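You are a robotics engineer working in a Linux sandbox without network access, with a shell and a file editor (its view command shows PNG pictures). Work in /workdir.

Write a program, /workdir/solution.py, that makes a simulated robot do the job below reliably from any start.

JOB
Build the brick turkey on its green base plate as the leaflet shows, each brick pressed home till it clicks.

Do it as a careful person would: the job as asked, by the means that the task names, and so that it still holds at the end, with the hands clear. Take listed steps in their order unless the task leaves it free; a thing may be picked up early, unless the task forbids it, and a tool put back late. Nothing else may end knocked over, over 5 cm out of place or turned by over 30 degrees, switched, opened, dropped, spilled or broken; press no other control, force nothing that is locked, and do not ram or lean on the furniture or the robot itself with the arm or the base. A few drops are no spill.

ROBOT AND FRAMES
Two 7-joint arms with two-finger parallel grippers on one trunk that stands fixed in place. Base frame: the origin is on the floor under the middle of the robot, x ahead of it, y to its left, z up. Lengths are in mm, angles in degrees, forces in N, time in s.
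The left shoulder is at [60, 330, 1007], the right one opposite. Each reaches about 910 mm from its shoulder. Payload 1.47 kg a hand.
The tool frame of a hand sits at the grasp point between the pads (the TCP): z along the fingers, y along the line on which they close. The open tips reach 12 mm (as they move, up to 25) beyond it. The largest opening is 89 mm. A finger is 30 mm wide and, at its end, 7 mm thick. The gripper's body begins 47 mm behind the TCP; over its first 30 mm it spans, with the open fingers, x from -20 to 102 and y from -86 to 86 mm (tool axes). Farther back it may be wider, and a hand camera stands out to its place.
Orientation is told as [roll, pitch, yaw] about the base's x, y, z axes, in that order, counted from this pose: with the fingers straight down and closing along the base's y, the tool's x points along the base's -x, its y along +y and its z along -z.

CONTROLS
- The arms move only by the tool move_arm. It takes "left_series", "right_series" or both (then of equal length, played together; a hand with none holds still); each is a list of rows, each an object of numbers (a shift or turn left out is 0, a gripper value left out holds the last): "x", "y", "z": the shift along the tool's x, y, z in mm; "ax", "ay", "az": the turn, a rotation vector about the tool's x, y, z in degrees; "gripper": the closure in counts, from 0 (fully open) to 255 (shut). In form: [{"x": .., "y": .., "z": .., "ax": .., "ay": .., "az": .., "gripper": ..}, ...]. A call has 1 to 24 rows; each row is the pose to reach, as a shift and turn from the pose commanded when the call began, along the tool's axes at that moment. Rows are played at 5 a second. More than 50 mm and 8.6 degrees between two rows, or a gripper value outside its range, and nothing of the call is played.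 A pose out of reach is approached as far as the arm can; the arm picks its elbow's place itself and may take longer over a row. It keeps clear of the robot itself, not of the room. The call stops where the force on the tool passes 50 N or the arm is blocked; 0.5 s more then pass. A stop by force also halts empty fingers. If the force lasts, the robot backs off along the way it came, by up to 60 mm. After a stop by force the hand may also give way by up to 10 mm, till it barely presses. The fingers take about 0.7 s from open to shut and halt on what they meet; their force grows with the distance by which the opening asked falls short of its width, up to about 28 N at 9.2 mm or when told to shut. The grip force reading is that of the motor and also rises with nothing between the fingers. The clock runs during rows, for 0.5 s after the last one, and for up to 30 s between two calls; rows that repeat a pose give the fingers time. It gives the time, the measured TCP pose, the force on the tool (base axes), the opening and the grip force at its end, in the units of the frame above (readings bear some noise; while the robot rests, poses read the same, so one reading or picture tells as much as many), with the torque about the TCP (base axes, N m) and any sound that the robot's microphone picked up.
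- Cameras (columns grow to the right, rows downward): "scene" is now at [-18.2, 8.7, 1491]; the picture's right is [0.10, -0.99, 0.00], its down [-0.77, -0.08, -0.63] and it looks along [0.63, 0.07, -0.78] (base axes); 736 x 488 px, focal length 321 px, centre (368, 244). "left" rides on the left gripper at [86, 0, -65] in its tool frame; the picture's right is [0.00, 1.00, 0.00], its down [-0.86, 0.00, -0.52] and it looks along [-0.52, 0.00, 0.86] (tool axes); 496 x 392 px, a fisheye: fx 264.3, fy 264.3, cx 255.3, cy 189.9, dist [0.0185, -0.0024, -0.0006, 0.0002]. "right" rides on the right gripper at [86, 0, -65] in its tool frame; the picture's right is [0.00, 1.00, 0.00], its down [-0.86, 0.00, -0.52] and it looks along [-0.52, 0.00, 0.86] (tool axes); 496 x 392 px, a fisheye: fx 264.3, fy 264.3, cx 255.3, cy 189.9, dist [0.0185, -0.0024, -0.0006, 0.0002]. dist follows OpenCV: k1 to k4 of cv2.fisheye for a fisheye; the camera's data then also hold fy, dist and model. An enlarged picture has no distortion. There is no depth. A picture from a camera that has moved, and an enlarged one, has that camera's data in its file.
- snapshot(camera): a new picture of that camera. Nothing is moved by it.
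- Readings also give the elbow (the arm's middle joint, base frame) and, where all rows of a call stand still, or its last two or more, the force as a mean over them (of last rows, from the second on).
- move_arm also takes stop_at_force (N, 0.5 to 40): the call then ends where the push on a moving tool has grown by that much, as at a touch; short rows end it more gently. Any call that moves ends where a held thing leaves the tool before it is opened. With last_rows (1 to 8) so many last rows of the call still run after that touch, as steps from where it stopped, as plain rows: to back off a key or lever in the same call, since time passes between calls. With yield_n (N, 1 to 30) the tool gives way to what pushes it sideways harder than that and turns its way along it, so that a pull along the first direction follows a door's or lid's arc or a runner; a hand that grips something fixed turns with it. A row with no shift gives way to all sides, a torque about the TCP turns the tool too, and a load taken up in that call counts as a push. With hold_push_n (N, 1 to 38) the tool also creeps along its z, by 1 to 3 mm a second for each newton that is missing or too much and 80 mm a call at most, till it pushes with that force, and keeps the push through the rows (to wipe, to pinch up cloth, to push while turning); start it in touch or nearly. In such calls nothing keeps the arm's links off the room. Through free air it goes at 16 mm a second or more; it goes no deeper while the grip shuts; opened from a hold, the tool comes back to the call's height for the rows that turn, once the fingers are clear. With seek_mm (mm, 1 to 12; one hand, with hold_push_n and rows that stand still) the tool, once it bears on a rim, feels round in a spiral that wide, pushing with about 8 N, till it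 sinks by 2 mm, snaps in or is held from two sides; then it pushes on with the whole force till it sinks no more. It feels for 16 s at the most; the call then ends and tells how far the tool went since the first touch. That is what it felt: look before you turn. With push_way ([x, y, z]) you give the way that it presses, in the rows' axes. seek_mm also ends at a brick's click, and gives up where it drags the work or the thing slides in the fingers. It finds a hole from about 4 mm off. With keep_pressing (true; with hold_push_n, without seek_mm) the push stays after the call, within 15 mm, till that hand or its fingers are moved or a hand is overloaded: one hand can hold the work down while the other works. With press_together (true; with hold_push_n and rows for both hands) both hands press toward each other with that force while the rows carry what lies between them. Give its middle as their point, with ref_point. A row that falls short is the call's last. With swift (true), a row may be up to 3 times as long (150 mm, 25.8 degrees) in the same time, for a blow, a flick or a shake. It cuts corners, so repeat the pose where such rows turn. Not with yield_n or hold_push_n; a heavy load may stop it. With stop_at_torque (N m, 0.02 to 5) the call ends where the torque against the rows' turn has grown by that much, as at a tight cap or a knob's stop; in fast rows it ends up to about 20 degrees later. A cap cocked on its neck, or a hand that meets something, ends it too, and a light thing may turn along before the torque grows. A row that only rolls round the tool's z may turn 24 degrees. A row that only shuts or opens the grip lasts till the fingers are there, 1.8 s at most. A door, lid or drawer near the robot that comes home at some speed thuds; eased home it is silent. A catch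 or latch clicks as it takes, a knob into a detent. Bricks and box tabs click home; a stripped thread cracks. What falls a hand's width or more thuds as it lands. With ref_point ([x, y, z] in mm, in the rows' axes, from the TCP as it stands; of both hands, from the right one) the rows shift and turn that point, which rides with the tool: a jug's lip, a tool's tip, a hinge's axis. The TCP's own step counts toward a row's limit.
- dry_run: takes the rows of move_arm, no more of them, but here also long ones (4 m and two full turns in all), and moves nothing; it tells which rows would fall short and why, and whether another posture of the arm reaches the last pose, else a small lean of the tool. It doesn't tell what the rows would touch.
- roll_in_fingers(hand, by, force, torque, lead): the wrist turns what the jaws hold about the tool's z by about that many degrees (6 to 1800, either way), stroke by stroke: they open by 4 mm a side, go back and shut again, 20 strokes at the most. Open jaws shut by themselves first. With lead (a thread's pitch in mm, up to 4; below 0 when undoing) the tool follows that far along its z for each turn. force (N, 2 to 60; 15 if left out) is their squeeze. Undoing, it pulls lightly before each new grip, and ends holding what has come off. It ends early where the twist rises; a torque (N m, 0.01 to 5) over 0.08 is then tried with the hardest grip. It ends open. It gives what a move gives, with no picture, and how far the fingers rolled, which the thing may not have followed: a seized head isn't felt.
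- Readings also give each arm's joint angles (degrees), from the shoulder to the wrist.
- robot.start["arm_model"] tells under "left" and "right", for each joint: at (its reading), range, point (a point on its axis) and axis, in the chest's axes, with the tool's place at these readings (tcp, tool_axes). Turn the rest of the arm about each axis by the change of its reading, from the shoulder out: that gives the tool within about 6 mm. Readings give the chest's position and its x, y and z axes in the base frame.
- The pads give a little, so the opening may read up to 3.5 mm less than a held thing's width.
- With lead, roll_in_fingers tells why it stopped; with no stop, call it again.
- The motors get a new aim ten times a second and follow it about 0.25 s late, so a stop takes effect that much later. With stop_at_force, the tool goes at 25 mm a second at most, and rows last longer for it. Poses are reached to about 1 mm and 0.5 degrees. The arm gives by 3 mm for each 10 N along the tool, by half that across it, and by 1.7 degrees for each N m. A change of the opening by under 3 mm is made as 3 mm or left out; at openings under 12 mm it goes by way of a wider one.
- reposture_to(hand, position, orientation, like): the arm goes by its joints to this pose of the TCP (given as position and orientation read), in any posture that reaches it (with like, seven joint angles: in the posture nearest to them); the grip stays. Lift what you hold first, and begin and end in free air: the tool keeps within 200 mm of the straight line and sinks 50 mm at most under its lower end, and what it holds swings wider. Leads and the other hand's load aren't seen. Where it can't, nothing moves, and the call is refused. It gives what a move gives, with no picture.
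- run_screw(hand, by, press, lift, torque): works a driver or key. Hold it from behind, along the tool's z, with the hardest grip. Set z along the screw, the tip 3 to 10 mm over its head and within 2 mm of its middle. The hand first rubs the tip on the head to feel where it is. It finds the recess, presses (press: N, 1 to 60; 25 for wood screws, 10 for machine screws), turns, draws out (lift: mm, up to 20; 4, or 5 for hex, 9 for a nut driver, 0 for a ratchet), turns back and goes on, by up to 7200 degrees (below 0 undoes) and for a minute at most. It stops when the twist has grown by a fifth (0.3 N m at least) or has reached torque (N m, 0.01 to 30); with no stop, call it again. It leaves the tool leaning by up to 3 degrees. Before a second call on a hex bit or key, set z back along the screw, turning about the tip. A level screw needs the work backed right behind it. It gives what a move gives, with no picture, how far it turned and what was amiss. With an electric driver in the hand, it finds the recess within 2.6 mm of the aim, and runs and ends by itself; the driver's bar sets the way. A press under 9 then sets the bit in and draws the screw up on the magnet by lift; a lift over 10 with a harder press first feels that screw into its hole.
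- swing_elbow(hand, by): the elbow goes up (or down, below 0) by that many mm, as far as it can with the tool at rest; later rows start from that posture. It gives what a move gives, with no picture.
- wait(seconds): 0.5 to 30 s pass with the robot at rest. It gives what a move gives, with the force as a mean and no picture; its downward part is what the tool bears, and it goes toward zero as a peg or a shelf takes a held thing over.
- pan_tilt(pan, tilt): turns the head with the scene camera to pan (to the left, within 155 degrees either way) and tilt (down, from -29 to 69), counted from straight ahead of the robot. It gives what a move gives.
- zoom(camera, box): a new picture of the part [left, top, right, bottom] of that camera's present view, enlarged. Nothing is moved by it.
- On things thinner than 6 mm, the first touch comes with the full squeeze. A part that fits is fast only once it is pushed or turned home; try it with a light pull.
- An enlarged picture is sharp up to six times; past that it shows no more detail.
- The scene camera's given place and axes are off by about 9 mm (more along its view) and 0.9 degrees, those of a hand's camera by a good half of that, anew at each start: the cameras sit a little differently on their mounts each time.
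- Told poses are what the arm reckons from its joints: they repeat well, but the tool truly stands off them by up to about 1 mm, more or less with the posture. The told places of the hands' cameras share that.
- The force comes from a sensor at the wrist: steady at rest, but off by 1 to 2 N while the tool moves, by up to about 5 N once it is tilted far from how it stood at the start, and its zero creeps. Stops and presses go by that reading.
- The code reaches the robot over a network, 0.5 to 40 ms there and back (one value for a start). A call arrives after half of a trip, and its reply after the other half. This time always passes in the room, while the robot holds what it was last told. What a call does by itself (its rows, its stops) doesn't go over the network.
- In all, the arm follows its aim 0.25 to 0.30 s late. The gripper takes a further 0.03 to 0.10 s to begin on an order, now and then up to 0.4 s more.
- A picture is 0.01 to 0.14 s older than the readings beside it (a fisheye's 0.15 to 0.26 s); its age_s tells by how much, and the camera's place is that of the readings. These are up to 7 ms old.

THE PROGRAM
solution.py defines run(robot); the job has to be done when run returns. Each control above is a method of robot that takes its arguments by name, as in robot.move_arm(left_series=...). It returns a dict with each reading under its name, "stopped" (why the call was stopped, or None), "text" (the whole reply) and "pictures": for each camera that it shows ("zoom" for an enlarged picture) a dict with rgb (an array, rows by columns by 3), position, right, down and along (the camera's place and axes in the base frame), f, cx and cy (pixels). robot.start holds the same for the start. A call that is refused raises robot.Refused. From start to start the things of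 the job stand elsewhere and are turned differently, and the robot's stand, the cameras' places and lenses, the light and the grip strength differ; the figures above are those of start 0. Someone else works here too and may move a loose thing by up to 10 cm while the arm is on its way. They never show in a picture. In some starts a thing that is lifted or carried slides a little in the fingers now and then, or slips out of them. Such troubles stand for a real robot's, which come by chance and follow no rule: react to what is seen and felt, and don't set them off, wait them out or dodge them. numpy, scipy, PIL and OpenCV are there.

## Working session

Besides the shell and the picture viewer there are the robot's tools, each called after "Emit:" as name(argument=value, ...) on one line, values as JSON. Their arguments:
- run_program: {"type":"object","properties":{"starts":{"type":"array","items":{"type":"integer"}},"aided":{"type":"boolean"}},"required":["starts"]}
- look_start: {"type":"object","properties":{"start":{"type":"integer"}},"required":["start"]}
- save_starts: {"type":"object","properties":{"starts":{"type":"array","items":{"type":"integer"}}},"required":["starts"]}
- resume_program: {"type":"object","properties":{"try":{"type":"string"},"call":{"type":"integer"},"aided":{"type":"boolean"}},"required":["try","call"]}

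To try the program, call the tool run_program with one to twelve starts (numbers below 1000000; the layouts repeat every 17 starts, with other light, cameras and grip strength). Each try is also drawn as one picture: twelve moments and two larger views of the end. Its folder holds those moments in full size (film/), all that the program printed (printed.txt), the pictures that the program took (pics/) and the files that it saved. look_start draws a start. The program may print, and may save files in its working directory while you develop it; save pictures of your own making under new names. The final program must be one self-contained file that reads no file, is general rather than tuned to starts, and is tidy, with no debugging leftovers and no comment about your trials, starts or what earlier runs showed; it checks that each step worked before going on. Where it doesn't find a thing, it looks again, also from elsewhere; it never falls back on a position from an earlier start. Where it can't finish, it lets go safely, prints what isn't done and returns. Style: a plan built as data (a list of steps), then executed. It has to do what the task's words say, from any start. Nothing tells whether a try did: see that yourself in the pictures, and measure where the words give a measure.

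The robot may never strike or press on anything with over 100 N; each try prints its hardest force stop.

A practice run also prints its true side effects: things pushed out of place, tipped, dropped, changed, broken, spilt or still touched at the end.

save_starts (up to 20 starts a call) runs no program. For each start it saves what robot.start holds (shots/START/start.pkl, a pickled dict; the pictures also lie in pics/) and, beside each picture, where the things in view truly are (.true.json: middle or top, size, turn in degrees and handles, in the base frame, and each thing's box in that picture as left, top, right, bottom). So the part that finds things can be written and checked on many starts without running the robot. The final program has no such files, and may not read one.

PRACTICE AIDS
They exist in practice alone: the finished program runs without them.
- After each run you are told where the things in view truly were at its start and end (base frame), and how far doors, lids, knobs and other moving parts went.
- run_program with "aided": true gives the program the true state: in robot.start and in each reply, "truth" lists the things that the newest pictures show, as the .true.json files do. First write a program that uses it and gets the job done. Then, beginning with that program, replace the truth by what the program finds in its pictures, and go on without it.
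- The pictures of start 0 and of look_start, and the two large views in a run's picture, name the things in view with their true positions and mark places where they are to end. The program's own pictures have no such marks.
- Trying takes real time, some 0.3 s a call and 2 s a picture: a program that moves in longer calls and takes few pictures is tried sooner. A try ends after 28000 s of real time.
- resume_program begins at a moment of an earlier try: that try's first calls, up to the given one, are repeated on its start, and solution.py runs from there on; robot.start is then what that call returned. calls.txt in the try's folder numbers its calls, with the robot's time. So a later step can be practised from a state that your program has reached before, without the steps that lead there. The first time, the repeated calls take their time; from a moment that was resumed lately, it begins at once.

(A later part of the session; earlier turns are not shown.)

```bash
cd /workdir && cat src/30_view.py src/40_find.py
```

```text
# ---------------------------------------------------------------- pictures

EDGE_CONTRAST = 0.025


def camera_frame(picture):
    """The camera's told pose: x to the right, y down and z ahead."""
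    frame = pose(picture["position"])
    axes = np.c_[picture["right"], picture["down"], picture["along"]]
    frame[:3, :3] = Rotation.from_matrix(axes).as_matrix()
    return frame


class View:
    """An undistorted picture with its camera, whose told pose is put right by correction."""

    def __init__(self, picture, correction=np.eye(4)):
        self.told = camera_frame(picture)
        self.frame = self.told @ correction
        self.focal = picture["f"]
        self.centre = np.array([picture["cx"], picture["cy"]]) - 0.5
        self.rgb = picture["rgb"].astype(np.float32)
        self.size = np.array(self.rgb.shape[1::-1])
        smooth = cv2.GaussianBlur(self.rgb, (0, 0), 0.7)
        self.slopes = [cv2.Sobel(smooth, cv2.CV_32F, *d, scale=1 / 8) for d in ((1, 0), (0, 1))]
        self.level = cv2.GaussianBlur(norm(self.rgb, axis=2), (0, 0), 4) + 25

    @property
    def eye(self):
        return self.frame[:3, 3]

    def project(self, points, frame=None):
        local = apply(inv(self.frame if frame is None else frame), points)
        return self.centre + self.focal * local[..., :2] / np.maximum(local[..., 2:], 1)

    def contains(self, pixels, margin=3):
        return ((pixels > margin) & (pixels < self.size - 1 - margin)).all(axis=-1)

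    def scale(self, point):
        """Pixels to the mm at this point."""
        return self.focal / max(1, (point - self.eye) @ self.frame[:3, 2])

    def edges_across(self, pixels, normals, reach):
        """The edges that lines through the pixels cross: their offsets and their strengths (0..1)."""
        steps = np.arange(-np.ceil(reach) - 1, np.ceil(reach) + 2)
        line = (pixels[:, None] + steps[:, None] * normals[:, None]).astype(np.float32)
        dx, dy = (cv2.remap(slope, line, None, cv2.INTER_LINEAR) for slope in self.slopes)
        nx, ny = normals.T[:, :, None, None]
        across, along = norm(dx * nx + dy * ny, axis=2), norm(dx * ny - dy * nx, axis=2)
        before, here, after = across[:, :-2], across[:, 1:-1], across[:, 2:]
        peak = (here > before) & (here >= after)
        offsets = steps[1:-1] + peak * 0.5 * (after - before) / np.maximum(2 * here - before - after, 1e-6)
        level = cv2.remap(self.level, pixels[:, None].astype(np.float32), None, cv2.INTER_LINEAR,
                          borderMode=cv2.BORDER_REPLICATE)
        contrast = (peak * (here - 1.5 * along[:, 1:-1]).clip(0) / level) ** 2
        return offsets, contrast / (contrast + EDGE_CONTRAST ** 2)


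def hidden_by(shapes, points, eye):
    """Which points lie behind one of the shapes, each a (shape, pose)."""
    hidden = np.zeros(len(points), bool)
    for shape, place in shapes:
        back = inv(place)
        hidden |= shape.hides(apply(back, points), apply(back, eye))
    return hidden


class Outline:
    """The edges that a view should show of a rigid group of parts, each a (kind, pose in the group)."""

    def __init__(self, view, parts, frame, blinds=()):
        """blinds are (shape, pose in the base frame) of other things that may be in the way."""
        self.view = view
        columns = []
        for kind, place in parts:
            facing = kind.facing(apply(inv(frame @ place), view.eye))
            columns.append((apply(place, kind.points[facing]), kind.tangents[facing] @ place[:3, :3].T,
                            kind.detail[facing]))
        columns = [np.concatenate(column) for column in zip(*columns)]
        points = apply(frame, columns[0])
        in_front = ~hidden_by([(kind, frame @ place) for kind, place in parts], points, view.eye)
        exposed = in_front & ~hidden_by(blinds, points, view.eye)
        shown = exposed & view.contains(view.project(points))
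        self.in_view = shown.sum() > max(0.9 * exposed.sum(), 0.5 * in_front.sum())
        self.points, self.tangents, self.detail = (column[shown] for column in columns)

    def match(self, frame, blur, which=slice(None)):
        """For each point: its pixel and normal, the offset of the picture's edge, and a weight."""
        points = self.points[which]
        pixels = self.view.project(apply(frame, points))
        ahead = self.view.project(apply(frame, points + 0.1 * self.tangents[which])) - pixels
        normals = ahead[:, ::-1] * [1, -1] / np.maximum(norm(ahead, axis=1), 1e-9)[:, None]
        offsets, strengths = self.view.edges_across(pixels, normals, 2.5 * blur)
        chances = strengths * np.exp(-0.5 * (offsets / blur) ** 2)
        total = chances.sum(axis=1)
        return pixels, normals, (chances * offsets).sum(axis=1) / (total + 1e-9), total / (total + 0.25)

    def fit(self, frame, prior, spread, blurs):
        """Draws the pose onto the picture's edges, from coarse to fine (blurs, in mm), while it
        is held to the prior with the given spread in each of its six coordinates."""
        scale = self.view.scale(frame[:3, 3])
        stiffness = np.diag(1 / np.square(spread))
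        for blur in blurs:
            which = ~self.detail if blur > 1.3 else np.ones(len(self.points), bool)
            if which.sum() < 8:
                continue
            blur = max(blur * scale, 0.7)
            for _ in range(3):
                pixels, normals, offsets, weights = self.match(frame, blur, which)
                moved = (self.view.project(apply(nudged(frame, 0.01 * d), self.points[which]))
                         for d in np.eye(6))
                rates = np.array([((m - pixels) * normals).sum(axis=1) / 0.01 for m in moved]).T
                weighted = rates.T * weights / blur ** 2
                pull = weighted @ offsets + stiffness @ difference(prior, frame)
                frame = nudged(frame, np.linalg.solve(weighted @ rates + stiffness, pull))
        return frame

    def support(self, frame, which=slice(None)):
        """The share of the edges that the picture bears out. It is little more than that in the
        worst direction, so that a few parallel lines don't pass for a brick."""
        if len(self.points[which]) < 8:
            return 0.0
        blur = max(0.3 * self.view.scale(frame[:3, 3]), 0.7)
        _, normals, _, weights = self.match(frame, blur, which)
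        worst = eigvalsh((normals.T * weights) @ normals, normals.T @ normals + 1e-6 * np.eye(2))[0]
        return float(min(weights.mean(), worst + 0.15) / 0.8)


# ---------------------------------------------------------------- finding things

# Ranges of hue, saturation and brightness, with the mat taken as white.
COLOURS = {
    "green": ((100, 170), (0.35, 1.0), (0.15, 2.0)),
    "red": ((-15, 12), (0.55, 1.0), (0.20, 2.0)),
    "orange": ((13, 31), (0.73, 1.0), (0.33, 2.0)),
    "yellow": ((32, 55), (0.68, 1.0), (0.33, 2.0)),
    "brown": ((5, 36), (0.16, 0.73), (0.10, 0.52)),
    "black": ((-60, 300), (0.00, 0.33), (0.00, 0.3)),
    "white": ((-60, 300), (0.00, 0.13), (0.62, 2.0)),
}
SURELY_SEEN, CLEARLY_SEEN, FAIRLY_SEEN, BARELY_SEEN = 0.85, 0.68, 0.64, 0.52
COARSE, MEDIUM, FINE = (3, 2, 1.4), (1, 0.6), (0.4, 0.3)


def corners_of(parts, frame):
    return np.concatenate([apply(frame @ place, kind.hull) for kind, place in parts])


class Sighting:
    """A group of parts fitted to a view, starting from a guess that is good to a few mm."""

    def __init__(self, view, parts, guess, spread, blinds=()):
        self.view, self.parts = view, parts
        outline = Outline(view, parts, guess, blinds)
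        fits = [outline.fit(guess, guess, spread, blurs) for blurs in (COARSE + MEDIUM, MEDIUM)]
        rough = max(fits, key=outline.support)
        self.outline = Outline(view, parts, rough, blinds)
        self.frame = self.outline.fit(rough, guess, spread, FINE)
        self.support = self.outline.support(self.frame)
        self.body_support = self.outline.support(self.frame, ~self.outline.detail)

    @property
    def evidence(self):
        """Grows with the length of the edges that the picture bears out, less those it doesn't."""
        return len(self.outline.points) * (self.support - 0.5)

    @property
    def corners(self):
        return corners_of(self.parts, self.frame)

    def steadied(self, expected, tilt_limit, height_limit=0.0):
        """The pose fitted anew with the expected tilt and height, as far as they lie within these
        limits of what was seen: a picture tells them less well than the rest."""
        change = difference(self.frame, expected)
        if norm(change[3:5]) > tilt_limit:
            return self.frame
        free = np.array([1, 1, abs(change[2]) > height_limit, 0, 0, 1])
        guess = nudged(expected, change * free)
        return self.outline.fit(guess, guess, np.where(free, 3, 0.03), MEDIUM + FINE)


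class Chart:
    """A view redrawn from above, at one cell to the mm, on the level plane through centre."""

    def __init__(self, view, centre, reach):
        self.view, self.level = view, centre[2]
        self.corner = centre[:2] - reach
        self.places = np.mgrid[:2 * reach[0] + 1, :2 * reach[1] + 1].transpose(1, 2, 0) + self.corner
        pixels = view.project(np.insert(self.places, 2, self.level, axis=2)).astype(np.float32)
        self.seen = view.contains(pixels)
        smooth = cv2.GaussianBlur(view.rgb, (0, 0), 0.5 * max(1, view.scale(centre)))
        self.rgb = cv2.remap(smooth, pixels, None, cv2.INTER_LINEAR, borderMode=cv2.BORDER_REPLICATE)

    @cached_property
    def edges(self):
        """For each of eight directions, how strong an edge runs that way at or beside each cell."""
        dx, dy = np.gradient(self.rgb, axis=(0, 1))
        level = cv2.GaussianBlur(norm(self.rgb, axis=2), (0, 0), 3) + 25
        layers = []
        for tx, ty in (heading(22.5 * i).astype(np.float32) for i in range(8)):
            across, along = norm(dx * ty - dy * tx, axis=2), norm(dx * tx + dy * ty, axis=2)
            contrast = ((across - 1.5 * along).clip(0) / level) ** 2
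            strength = self.seen * contrast / (contrast + (2 * EDGE_CONTRAST) ** 2)
            layers.append(cv2.GaussianBlur(cv2.dilate(strength, np.ones((2, 2))), (0, 0), 0.7))
        return np.array(layers)

    @cached_property
    def hsv(self):
        pixels = self.rgb[self.seen]
        white = np.median(pixels[pixels[:, 2] >= np.percentile(pixels[:, 2], 88)], axis=0)
        hsv = cv2.cvtColor(self.rgb / white, cv2.COLOR_RGB2HSV)
        hsv[..., 0] = (hsv[..., 0] + 60) % 360 - 60
        return hsv

    def coloured(self, colour):
        low, high = np.transpose(COLOURS[colour])
        return self.seen & ((self.hsv >= low) & (self.hsv <= high)).all(axis=2)

    def covered(self, points, margin=0):
        """The cells behind the convex hull of the points, and within margin of it."""
        mask = np.zeros(self.seen.shape, np.uint8)
        hull = cv2.convexHull(self.cells(points)[:, ::-1].round().astype(np.int32))
        cv2.fillConvexPoly(mask, hull, 1)
        if margin:
            cv2.polylines(mask, [hull], True, 1, 2 * margin)
        return mask > 0

    def cells(self, points):
        """Where the points appear on the chart."""
        eye = self.view.eye
        return eye[:2] + (self.level - eye[2]) / (points[:, 2:] - eye[2]) * (points[:, :2] - eye[:2]) - self.corner

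    def search(self, parts, frames, shifts, blinds=(), count=3):
        """Tries each frame at each shift, and gives the poses whose edges match best."""
        results = []
        for frame in frames:
            outline = Outline(self.view, parts, frame, blinds)
            pick = slice(None, None, 1 + len(outline.points) // 400)
            points, tangents = outline.points[pick], outline.tangents[pick]
            if len(points) < 20:
                continue
            cells = self.cells(apply(frame, points))
            ahead = self.cells(apply(frame, points + tangents)) - cells
            direction = np.round(np.arctan2(ahead[:, 1], ahead[:, 0]) * 8 / np.pi).astype(int) % 8
            at = (np.round(cells).astype(int) + shifts[:, None]).clip(0, np.array(self.seen.shape) - 1)
            scores = self.edges[direction, at[..., 0], at[..., 1]].mean(axis=1)
            results.append((scores.max(), pose((*shifts[scores.argmax()], 0)) @ frame))
        return [frame for _, frame in sorted(results, key=lambda result: -result[0])[:count]]


def turned(frame, turns):
    return [nudged(frame, np.array([0, 0, 0, 0, 0, turn])) for turn in turns]


def disc(radius):
    return np.array([s for s in product(range(-radius, radius + 1, 2), repeat=2) if np.hypot(*s) <= radius])


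def spot(view, parts, guesses, radius, spread, blinds=()):
    """The best sighting of the parts within radius of one of the guesses, or None."""
    size = int(radius + parts[0][0].radius + 45)
    chart = Chart(view, apply(guesses[0], (0, 0, parts[0][0].height)), (size, size))
    frames = guesses[:1] + chart.search(parts, guesses, disc(radius), blinds)
    best = max((Sighting(view, parts, frame, spread, blinds) for frame in frames), key=lambda s: s.support)
    return best if min(best.support, best.body_support) > BARELY_SEEN else None


def calibrate(sightings, frame, frame_spread, camera_spread):
    """The correction of a camera's told pose, and the pose of one thing, that agree best with
    its sightings of that thing. Also gives the mean misfit in pixels."""
    seen = []
    for sighting in sightings:
        view, outline = sighting.view, sighting.outline
        pixels, normals, offsets, weights = outline.match(sighting.frame, max(0.7, 0.3 * view.scale(frame[:3, 3])))
        seen.append((view, outline.points, pixels + normals * offsets[:, None], normals * np.sqrt(weights)[:, None]))

    def misfits(x):
        correction, placed = nudged(np.eye(4), x[:6]), nudged(frame, x[6:])
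        return np.concatenate([((view.project(apply(placed, points), view.told @ correction) - pixels)
                                * normals).sum(axis=1) for view, points, pixels, normals in seen])

    spread = np.r_[camera_spread, frame_spread]
    x = least_squares(lambda x: np.r_[misfits(x * spread) / 5, x], np.zeros(12)).x * spread
    return nudged(np.eye(4), x[:6]), nudged(frame, x[6:]), float(abs(misfits(x)).mean())


def share(mask, width):
    """How much of the square round each cell is set."""
    return cv2.blur(mask.astype(np.float32), (width, width))


def largest_patch(mask):
    count, labels, stats, _ = cv2.connectedComponentsWithStats((share(mask, 7) > 0.7).astype(np.uint8))
    return labels == 1 + stats[1:, cv2.CC_STAT_AREA].argmax() if count > 1 else np.zeros_like(mask)


def resting(kind, place, yaw, tilt):
    """The pose of a brick that is tilted and turned so, and rests on the place."""
    frame = pose(yaw=yaw) @ pose(tilt=tilt)
    corners = apply(frame, kind.hull)
    frame[:3, 3] = place - np.r_[apply(frame, (0, 0, kind.height / 2))[:2], corners[:, 2].min()]
    return frame


UPRIGHT = [(0, 0, 0)]
LEANING = [(*(18 * heading(angle)), 0) for angle in range(0, 360, 90)]
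TUMBLED = [(*(tilt * heading(angle)), 0) for tilt in (90, 132) for angle in range(0, 360, 90)] + [(180, 0, 0)]


def identify(chart, kinds, tilts, place, shifts, blinds):
    """Sightings of bricks of these kinds, with these tilts, near the place."""
    sightings = []
    for kind in kinds:
        parts, yaws = [(kind, np.eye(4))], range(0, kind.period if tilts is UPRIGHT else 360, 10)
        frames = [resting(kind, place, yaw, tilt) for yaw, tilt in product(yaws, kind.distinct(tilts))]
        sightings += [Sighting(chart.view, parts, frame, (8, 8, 4, 8, 8, 10), blinds)
                      for frame in chart.search(parts, frames, shifts, blinds)]
    return [sighting for sighting in sightings if sighting.outline.in_view]


def find_bricks(chart, kinds, tilts, level, free, blinds):
    """Sightings of loose bricks at the patches of their colours on the free cells of the chart."""
    found = []
    for colour in COLOURS:
        candidates = [kind for kind in kinds if kind.colour == colour]
        left = chart.coloured(colour) & free
        while candidates and (filled := share(left, 23)).max() > 0.5:
            peak = np.array(np.unravel_index(filled.argmax(), filled.shape))
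            shifts = np.argwhere(filled[::2, ::2] > 0.35) * 2 - peak
            place = np.r_[peak + chart.corner, level]
            sightings = identify(chart, candidates, tilts, place, shifts[norm(shifts, axis=1) < 32], blinds)
            for sighting in sightings:
                inside, rim = chart.covered(sighting.corners), chart.covered(sighting.corners, 6)
                spill = left[rim & ~chart.covered(sighting.corners, 1)].mean()
                sighting.support -= 0.3 * max(0, spill - 0.1) + 0.3 * max(0, 0.5 - left[inside].mean())
            left &= norm(chart.places - place[:2], axis=2) > 22
            best = max(sightings, key=lambda sighting: sighting.evidence, default=None)
            if best and best.support > BARELY_SEEN:
                found.append(best)
                left &= ~chart.covered(best.corners, 4)
    return found
```

```bash
cd /workdir && cat src/45_bench.py src/50_arm.py
```

```text
# ---------------------------------------------------------------- what lies where

LEAFLET_LEAN = 0.45


@dataclass(eq=False)
class Brick:
    kind: Kind
    frame: np.ndarray

    @property
    def centre(self):
        return apply(self.frame, (0, 0, self.kind.height / 2))

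    @property
    def corners(self):
        return apply(self.frame, self.kind.hull)


class Bench:
    """What is known of the table: the mat, the model on it, the loose bricks and other things."""

    def __init__(self):
        self.level = TABLE_GUESS
        self.mat = None
        self.base = None
        self.built = [(BASE, np.eye(4))]
        self.loose = []
        self.mirages = []
        self.doubtful = []
        self.hints = []
        self.clutter = np.zeros((0, 3))

    @property
    def top(self):
        return self.level + corners_of(self.built, np.eye(4))[:, 2].max()

    def model_blinds(self):
        return [(kind, self.base @ place) for kind, place in self.built]

    def on_model(self, brick):
        """Whether the brick lies on the model or right beside it."""
        points = apply(inv(self.base) @ brick.frame, brick.kind.surface)
        return (abs(points[:, :2]) < BASE.half + 8).all(axis=1).any()

    def collides(self, brick):
        """Whether a brick in this pose would be inside the model or another brick."""
        core = brick.centre + 0.5 * (brick.corners - brick.centre)
        parts = self.model_blinds() + [(other.kind, other.frame) for other in self.loose]
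        return any(kind.body.distance(apply(inv(frame), core)).min() < 0 for kind, frame in parts)

    def inside_mat(self, place):
        """How far the place lies inside the mat's edge."""
        return cv2.pointPolygonTest(self.mat, tuple(map(float, place[:2])), True)

    def places(self, margin, spacing):
        """A grid of places on the mat, this far inside its edge."""
        grid = self.mat.mean(axis=0) + spacing * np.mgrid[-50:51, -50:51].reshape(2, -1).T
        return grid[[self.inside_mat(place) > margin for place in grid]]

    def room(self, hand, opening, ignore=None):
        """The least gap between the gripper in this pose and the things round it."""
        parts = [(b.kind, b.frame) for b in self.loose if b is not ignore] + self.model_blinds()
        points = [apply(frame, kind.surface) for kind, frame in parts if norm(frame[:2, 3] - hand[:2, 3]) < 220]
        if not points:
            return np.inf
        local = apply(inv(hand), np.concatenate(points))
        return min(solid.distance(local).min() for solid in hand_solids(round(opening)))

    def room_to_clutter(self, hand, opening=50):
        """The same for the things behind the mat."""
        local = apply(inv(hand), self.clutter[norm(self.clutter[:, :2] - hand[:2, 3], axis=1) < 200])
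        return min(solid.distance(local).min(initial=np.inf) for solid in hand_solids(round(opening)))

    def room_below(self, hand, opening):
        """The same for the mat and the table."""
        corners = apply(hand, np.concatenate([solid.corners for solid in hand_solids(round(opening))]))
        low = corners[corners[:, 2] < self.level + 10]
        return min((c[2] - self.level + MAT_THICKNESS * (self.inside_mat(c) < -3) for c in low), default=np.inf)

    def leeway(self, hand, opening, brick):
        """The least of these gaps for a gripper that takes the brick; it may come down to the floor."""
        return min(self.room(hand, opening, brick), self.room_to_clutter(hand, opening) - 1,
                   self.room_below(hand, opening) + 3)

    def cruise(self, place):
        """The height at which the TCP, with a brick below it, passes over everything at this place."""
        nearness = 1 if self.base is None else np.clip((230 - norm(place - self.base[:2, 3])) / 80, 0, 1)
        return self.level + 82 + nearness * max(0, self.top - self.level - 34)

    def find_mat(self, view):
        """Takes the mat's outline from a wide view, and gives the place where most green is."""
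        chart = Chart(view, np.array([600.0, 0.0, self.level]), (400, 800))
        mat = chart.places[largest_patch(chart.coloured("white"))].astype(np.float32)
        if len(mat) < 20000:
            raise Setback("the mat isn't in view")
        self.mat = cv2.boxPoints(cv2.minAreaRect(mat))
        near = chart.covered(np.insert(self.mat, 2, self.level, axis=1), 20)
        green = chart.coloured("green") & near
        peak = chart.places.reshape(-1, 2)[share(green, 151).argmax()]
        green &= norm(chart.places - peak, axis=2) < 130
        if green.sum() < 200:
            raise Setback("the base plate isn't in view")
        return np.r_[(chart.places[green].min(axis=0) + chart.places[green].max(axis=0)) / 2, self.level]

    def find_model(self, view, near):
        guesses = turned(pose(near), range(0, 180 if len(self.built) == 1 else 360, 6))
        if self.base is not None and norm(self.base[:3, 3] - near) < 60:
            guesses.insert(0, self.base)
        sighting = spot(view, self.built, guesses, 50, (10, 10, 15, 1, 1, 10))
        if sighting is None:
            raise Setback("the base plate isn't in view")
        self.place_model(sighting.frame)
        return sighting

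    def place_model(self, frame):
        """While the plate is bare, its front is chosen as the long side away from the robot."""
        self.base = frame @ pose(yaw=180) if len(self.built) == 1 and frame[0, 1] > 0 else frame

    def find_clutter(self, chart):
        """The cells beside and behind the mat that show big things: white ones, or finely patterned."""
        pattern = np.minimum(*(share(chart.edges[i] > 0.3, 25) for i in (0, 4))) > 0.08
        things = pattern | (share(chart.coloured("white"), 9) > 0.8)
        things &= chart.places[..., 0] > self.mat[:, 0].mean()
        things &= ~chart.covered(np.insert(self.mat, 2, self.level, axis=1), 12)
        _, labels, stats, _ = cv2.connectedComponentsWithStats(things.astype(np.uint8))
        return things & (stats[labels, cv2.CC_STAT_AREA] > 5000)

    def walls(self, chart, things):
        """Points on the outside of those things: the white leaflet leans back, the rest stands upright."""
        rim = things & (share(things, 3) < 1) & (chart.places.sum(axis=2).round() % 4 == 0)
        leaning = share(chart.coloured("white") & things, 61)[rim] > 0.05
        feet = np.insert(chart.places[rim], 2, self.level, axis=1)
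        return np.concatenate([feet + height * (UP + np.outer(leaning, (LEAFLET_LEAN, 0, 0)))
                               for height in range(0, 200, 25)])

    def hidden(self, brick, eye):
        """Whether the brick lies on the model, or partly behind it as seen from this eye."""
        return self.on_model(brick) or hidden_by(self.model_blinds()[1:], brick.corners, eye).any()

    def find_loose(self, charts, wanted):
        """Finds the wanted bricks (a list of kinds): the upright ones first, then those that aren't.
        Bricks that the model hides are taken to lie where they were. A new one that seems to lie
        behind it may as well lie on top of it, and is doubtful, like one that is poorly seen.
        Glare can take a brick's colour, so studded patches that are left over are kept as hints."""
        clutter = [self.find_clutter(chart) for chart in charts]
        self.clutter = np.concatenate([self.walls(chart, things) for chart, things in zip(charts, clutter)])
        kept = [brick for brick in self.loose if self.hidden(brick, charts[0].view.eye)]
        wanted = Counter(wanted) - Counter(brick.kind for brick in kept)
        found, sure = [], []
        for tilts in (UPRIGHT, LEANING, TUMBLED):
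            missing = wanted - Counter(sighting.parts[0][0] for sighting in sure)
            for chart, things in zip(charts, clutter):
                free = self.free_cells(chart, things, sure + kept, 200)
                found += find_bricks(chart, missing, tilts, self.level - 3, free, self.model_blinds())
            chosen = self.choose([sighting for sighting in found if not self.is_mirage(sighting)], wanted)
            sure = [sighting for sighting in chosen if sighting.support > CLEARLY_SEEN
                    and not hidden_by(self.model_blinds()[1:], sighting.corners, sighting.view.eye).any()]
        self.loose = kept + [self.rested(sighting) for sighting in sure]
        self.doubtful = [self.rested(sighting) for sighting in chosen if sighting not in sure]
        self.hints = []
        for chart, things in zip(charts, clutter):
            free = self.free_cells(chart, things, sure + kept + [Brick(BASE, self.base)], 30)
            studded = np.min([share(free & (edges > 0.3), 23) for edges in chart.edges[::2]], axis=0)
            if studded.max() > 0.1:
                self.hints.append(chart.places.reshape(-1, 2)[studded.argmax()])

    def free_cells(self, chart, things, bricks, margin):
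        """The cells within margin of the mat that show none of the big things, those bricks or the built ones."""
        free = chart.covered(np.insert(self.mat, 2, self.level, axis=1), margin) & (share(things, 15) < 0.1)
        free &= chart.seen & (chart.places[..., 0] > self.mat[:, 0].min() - 45)
        for brick in bricks + [Brick(*part) for part in self.model_blinds()[1:]]:
            free &= ~chart.covered(brick.corners, 3)
        return free

    def is_mirage(self, sighting):
        """Whether the sighting is too weak to be believed at a place where such a brick wasn't found."""
        seen = Brick(sighting.parts[0][0], sighting.frame)
        return sighting.support < SURELY_SEEN and any(
            brick.kind is seen.kind and norm(brick.centre - seen.centre) < 20 for brick in self.mirages)

    @staticmethod
    def choose(sightings, wanted):
        """The best sightings: one for a place, and no more of a kind than are wanted."""
        chosen, missing = [], Counter(wanted)
        for sighting in sorted(sightings, key=lambda sighting: -sighting.evidence):
            kind, middle = sighting.parts[0][0], sighting.corners.mean(axis=0)
            if missing[kind] > 0 and all(norm((middle - s.corners.mean(axis=0))[:2]) > 24 for s in chosen):
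                missing[kind] -= 1
                chosen.append(sighting)
        return chosen

    def rested(self, sighting):
        """The brick of a sighting from afar, slid along the line of sight until it rests on something."""
        brick = Brick(sighting.parts[0][0], sighting.frame)
        flat = tilt_of(brick.frame) < 6 and self.inside_mat(brick.centre) > 0
        gap = sighting.corners[:, 2].min() - (self.level if flat else self.level - MAT_THICKNESS + 1)
        if abs(gap) < 20:
            sight = brick.centre - sighting.view.eye
            brick.frame = pose(-gap * sight / sight[2]) @ brick.frame
        return brick

    def find_stray(self, view, place, kinds, blinds):
        """Looks round the place for one more brick of these kinds, on the mat or on top of the model."""
        rests = {(frame[2, 3] + kind.height + STUD_H).round() for kind, frame in self.model_blinds()}
        found = []
        for tilts in (UPRIGHT, LEANING, TUMBLED):
            for level in [self.level - 3, *rests]:
                chart = Chart(view, np.r_[place, level + 11], (170, 170))
                free = chart.seen.copy()
                if level > self.level:
                    free &= (abs(apply(inv(self.base), np.insert(chart.places, 2, level, axis=2))[..., :2])
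                             < BASE.half + 20).all(axis=2)
                for brick in self.loose:
                    free &= ~chart.covered(brick.corners, 3)
                found += [s for s in find_bricks(chart, kinds, tilts, level, free, blinds + self.model_blinds())
                          if not (self.is_mirage(s) or self.collides(Brick(s.parts[0][0], s.frame)))]
            best = max(found, key=lambda sighting: sighting.evidence, default=None)
            if best and best.support > CLEARLY_SEEN:
                self.loose.append(Brick(best.parts[0][0], best.frame))
                return

    def reconsider(self, view, brick, blinds):
        """Tries all ways in which the brick could lie at its place. Returns whether one is clearly seen."""
        chart = Chart(view, brick.centre, (100, 100))
        place = np.r_[brick.centre[:2], max(self.level - 3, brick.corners[:, 2].min())]
        found = [sighting for tilts in (UPRIGHT, LEANING, TUMBLED)
                 for sighting in identify(chart, [brick.kind], tilts, place, disc(24), blinds)]
        best = max(found, key=lambda sighting: sighting.support, default=None)
        if seen := best is not None and best.support > CLEARLY_SEEN:
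            self.dismiss(brick)
            self.loose.append(Brick(brick.kind, best.frame))
        return seen

    def dismiss(self, brick):
        """Takes the brick for a mirage."""
        self.loose.remove(brick)
        self.mirages.append(brick)


# ---------------------------------------------------------------- the arms

SHOULDER = np.array([60.0, 330.0, 1007.0])
ARM_LENGTH, WRIST_OFFSET, HAND_LENGTH = 648.0, 76.0, 247.0
TWIST_LIMIT = 162.0
PARK, PARK_YAW, PARK_JOINTS = (260.0, 500.0, 1000.0), 120.0, [-40, -45, 0, 147, 0, 78, -100]
MAX_OPENING, FINGER_WIDTH = 89.0, 30.0
ARM_STIFFNESS, PRESS_SLANT = 1.25, 0.22
ROW_SHIFT, ROW_TURN, ROWS_PER_CALL = 44.0, 8.0, 20
TOOL_AXES = np.diag([-1.0, 1.0, -1.0, 1.0])


class Setback(Exception):
    """Something didn't go as meant, so the step has to begin anew."""


def tip_length(opening):
    """How far the fingertips reach beyond the TCP."""
    return np.interp(opening, (0, 19, 31, 40, 50, 65, 75, 89), (24.2, 24.9, 24.6, 24.1, 22.8, 19.7, 17.1, 11.9))


@cache
def hand_solids(opening):
    """The gripper's shape in the hand frame: camera and body, fingers, knuckles."""
    tip, pad = -tip_length(opening), opening / 2
    finger = [(pad, tip), (pad + 7, tip), (pad + 11, tip + 36), (pad, tip + 36)]
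    knuckle = [(pad, tip + 36), (pad + 20, tip + 36), (pad + 42, tip + 55), (pad + 42, 120), (0, 120)]
    return [Solid.box((-105, 20), (-42, 42), (47, 300)), Solid.box((-50, 50), (-50, 50), (77, 300))] + [
        Solid([(x, side * y, z) for x in (-half, half) for y, z in shape])
        for shape, half in ((finger, FINGER_WIDTH / 2), (knuckle, 20)) for side in (1, -1)]


def line(start, goal, step=ROW_SHIFT):
    """The rows of a straight move."""
    change = difference(goal, start)
    count = int(np.ceil(max(norm(change[:3]) / step, norm(change[3:]) / ROW_TURN, 0.5)))
    return [nudged(start, change * (i + 1) / count) for i in range(count)]


def zoom(robot, camera, lens, frame, points):
    """An enlarged picture of the part of the camera's view that holds the points."""
    local = apply(inv(frame), points)
    aside = norm(local[:, :2], axis=1, keepdims=True) + 1e-9
    angle = np.arctan2(aside, local[:, 2:])
    spread = angle if lens.get("model") == "fisheye" else np.tan(angle.clip(0, 1.4))
    pixels = [lens["cx"], lens["cy"]] + lens["f"] * spread * local[:, :2] / aside
    size = np.array(lens["rgb"].shape[1::-1])
    low, high = pixels.min(axis=0).clip(0, size - 40), pixels.max(axis=0).clip(40, size)
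    return robot.zoom(camera=camera, box=[float(v) for v in (*low, *high)])["pictures"]["zoom"]


class Arm:
    """One arm. Its hand frame sits at the TCP, with z up along the fingers, y along the line on
    which they close, and the camera on the -x side."""

    def __init__(self, robot, side, bench):
        self.robot, self.side, self.bench, self.readings = robot, side, bench, robot.start
        self.sign = 1 if side == "left" else -1
        self.shoulder = SHOULDER * [1, self.sign, 1]
        self.lens = robot.start["pictures"][side]
        self.mount = inv(self.hand) @ camera_frame(self.lens)
        self.correction = np.eye(4)
        self.calibrated = self.parked = self.heard_pop = False
        self.aim, self.held, self.clicks = self.hand, None, 0

    def read(self, name):
        return self.readings[f"{self.side}_{name}"]

    @property
    def hand(self):
        frame = pose(self.read("position"))
        frame[:3, :3] = Rotation.from_euler("xyz", self.read("orientation"), degrees=True).as_matrix()
        return frame

    @property
    def inward(self):
        """The level direction from the hand toward the shoulder."""
        return np.r_[-heading(self.polar(self.aim)[1]), 0]

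    def polar(self, hand):
        """A pose as seen from the shoulder: radius, azimuth, height, the wrist's twist from the
        middle of its range, and the lean as a rotation vector."""
        out = hand[:2, 3] - self.shoulder[:2]
        azimuth, yaw = np.degrees(np.arctan2(out[1], out[0])), yaw_of(hand)
        lean = difference(hand, pose(yaw=yaw))[3:]
        return np.r_[norm(out), azimuth, hand[2, 3], wrapped(yaw - azimuth - 180), lean]

    def from_polar(self, values):
        radius, azimuth, height, twist, *lean = values
        return pose((*(self.shoulder[:2] + radius * heading(azimuth)), height), azimuth + twist + 180, lean)

    def slack(self, hand):
        """How much farther than this pose the arm could stretch."""
        wrist = apply(hand, (0, 0, HAND_LENGTH)) - self.shoulder
        along = wrist @ hand[:3, 2]
        return ARM_LENGTH - np.hypot(along, norm(wrist - along * hand[:3, 2]) - WRIST_OFFSET)

    def radius(self, place):
        return norm(np.asarray(place)[..., :2] - self.shoulder[:2], axis=-1)

    def reaches(self, hand):
        """A hand that leans far has to point away from the shoulder, and not be close to it."""
        slack, twist = self.slack(hand), abs(self.polar(hand)[3])
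        return slack > 3 and twist < TWIST_LIMIT and (tilt_of(hand) < 35 or twist < 45 and slack < 330)

    def note(self, readings, aim):
        """Takes in a reply, and keeps track of the commanded pose, from which rows are counted.
        The arm reaches that pose only roughly, so the readings correct it only bit by bit."""
        self.readings = readings
        self.clicks += "click" in str(readings.get("heard"))
        self.heard_pop |= "pop" in str(readings.get("heard"))
        miss = difference(self.hand, aim)
        pushing, astray = norm(self.read("ft_force")) > 5, norm(miss[:3]) > 2.5 or norm(miss[3:]) > 1.3
        self.aim = nudged(aim, miss * (0 if pushing else 1 if astray else 0.2))

    def play(self, poses, opening=None, **options):
        """Moves the hand through the poses. Returns why it stopped early, if it did."""
        self.parked = False
        grip = {} if opening is None else {"gripper": round(255 * (1 - opening / MAX_OPENING))}
        for first in range(0, len(poses), ROWS_PER_CALL):
            batch, back = poses[first:][:ROWS_PER_CALL], TOOL_AXES @ inv(self.aim)
            changes = [difference(back @ goal @ TOOL_AXES, np.eye(4)) for goal in batch]
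            rows = [dict(zip(("x", "y", "z", "ax", "ay", "az"), map(float, c)), **grip) for c in changes]
            self.readings = self.robot.move_arm(**{f"{self.side}_series": rows}, **options)
            if stopped := self.readings["stopped"]:
                way, made = difference(batch[-1], self.aim), difference(self.hand, self.aim)
                self.note(self.readings, nudged(self.aim, way * (made[:3] @ way[:3]) / (way[:3] @ way[:3] + 1e-6)))
                return stopped
            self.note(self.readings, batch[-1])
        return None

    def follow(self, poses, opening=None, **options):
        """Like play, where nothing should be in the way."""
        if stopped := self.play(poses, opening, **options):
            raise Setback(stopped)

    def move(self, goal, opening=None):
        self.follow(line(self.aim, goal), opening)

    def feel(self, goal, force=5.0, step=4.0):
        """Moves slowly toward the goal. Returns whether the hand met something on the way."""
        return bool(self.play(line(self.aim, goal, step), stop_at_force=force))

    def press(self, force):
        """Pushes down till the force is reached, slanting toward the shoulder, since the arm
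        gives way outward. Returns whether a click was heard."""
        clicks, way = self.clicks, (PRESS_SLANT * self.inward - UP) * (force / ARM_STIFFNESS + 8)
        if not self.play([pose(way * (i + 1) / ROWS_PER_CALL) @ self.aim for i in range(ROWS_PER_CALL)],
                         stop_at_force=force):
            self.move(self.hand)
        return self.clicks > clicks

    def settle(self, goal, tolerances, point=(0, 0, 0)):
        """Comes down on the goal afresh until that point of the hand is within the tolerances
        (sideways, in height) of its place, since the arm doesn't make steps under a mm."""
        for _ in range(5):
            miss = apply(goal, point) - apply(self.hand, point)
            if norm(miss[:2]) < tolerances[0] and abs(miss[2]) < tolerances[1]:
                return
            self.follow([raised(goal, 4), goal])

    def grip(self, opening):
        self.follow([self.hand], opening)
        return self.read("width")

    def let_go(self, play):
        """Opens the fingers by this much, and gives the brick that they held."""
        brick, self.held = Brick(self.held.kind, self.hand @ self.held.frame), None
        self.bench.loose.append(brick)
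        self.grip(min(self.read("width") + play, MAX_OPENING))
        return brick

    def travel(self, goal, opening=None):
        """Goes round the shoulder to the goal, over what lies on the table and short of what stands behind."""
        start, end = self.polar(self.aim), self.polar(goal)
        wrist = self.sign * self.read("joint angles")[6]
        start[3] = wrist + wrapped(start[3] - wrist)
        change = end - start
        shift = norm([change[0], np.radians(change[1]) * max(start[0], end[0]), change[2]])
        turn = np.hypot(change[1] + change[3], norm(change[4:]))
        if shift < 15 and turn < 15:
            return self.move(goal, opening)
        poses = [self.aim]
        for part in np.linspace(0, 1, 2 + int(max(shift / ROW_SHIFT, turn / ROW_TURN))):
            values = start + part * change
            while 0 < part < 1 and self.bench.room_to_clutter(self.from_polar(values)) < 15:
                values[0] -= 10
            way = self.from_polar(values)
            way = raised(way, max(0, self.bench.cruise(way[:2, 3]) - way[2, 3]))
            if part > 0:
                poses += line(poses[-1], way, ROW_SHIFT + 2)
            elif way[2, 3] > poses[-1][2, 3] + 3:
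                poses += line(poses[-1], way) + [way]
        if poses[-1][2, 3] > goal[2, 3] + 1:
            poses += [poses[-1]] + line(poses[-1], goal)
        self.follow(poses[1:], opening)

    def park(self):
        """Takes the arm out of the way, and its elbow back up."""
        if self.parked:
            return
        position, yaw = np.array(PARK) * [1, self.sign, 1], PARK_YAW * self.sign
        self.travel(pose(position, yaw))
        if abs(self.read("joint angles")[2]) > 15:
            with suppress(self.robot.Refused):
                self.note(self.robot.reposture_to(hand=self.side, position=position.tolist(),
                                                  orientation=[0, 0, yaw], like=PARK_JOINTS), pose(position, yaw))
        self.parked = True

    def look(self, points):
        self.note(self.robot.wait(seconds=0.5), self.aim)
        frame = self.hand @ self.mount @ self.correction
        return View(zoom(self.robot, self.side, self.lens, frame, points), self.correction)

    def blinds(self):
        """The parts of the gripper that can get in the camera's way."""
        return [(solid, self.hand) for solid in hand_solids(round(self.read("width")))[2:]]
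```

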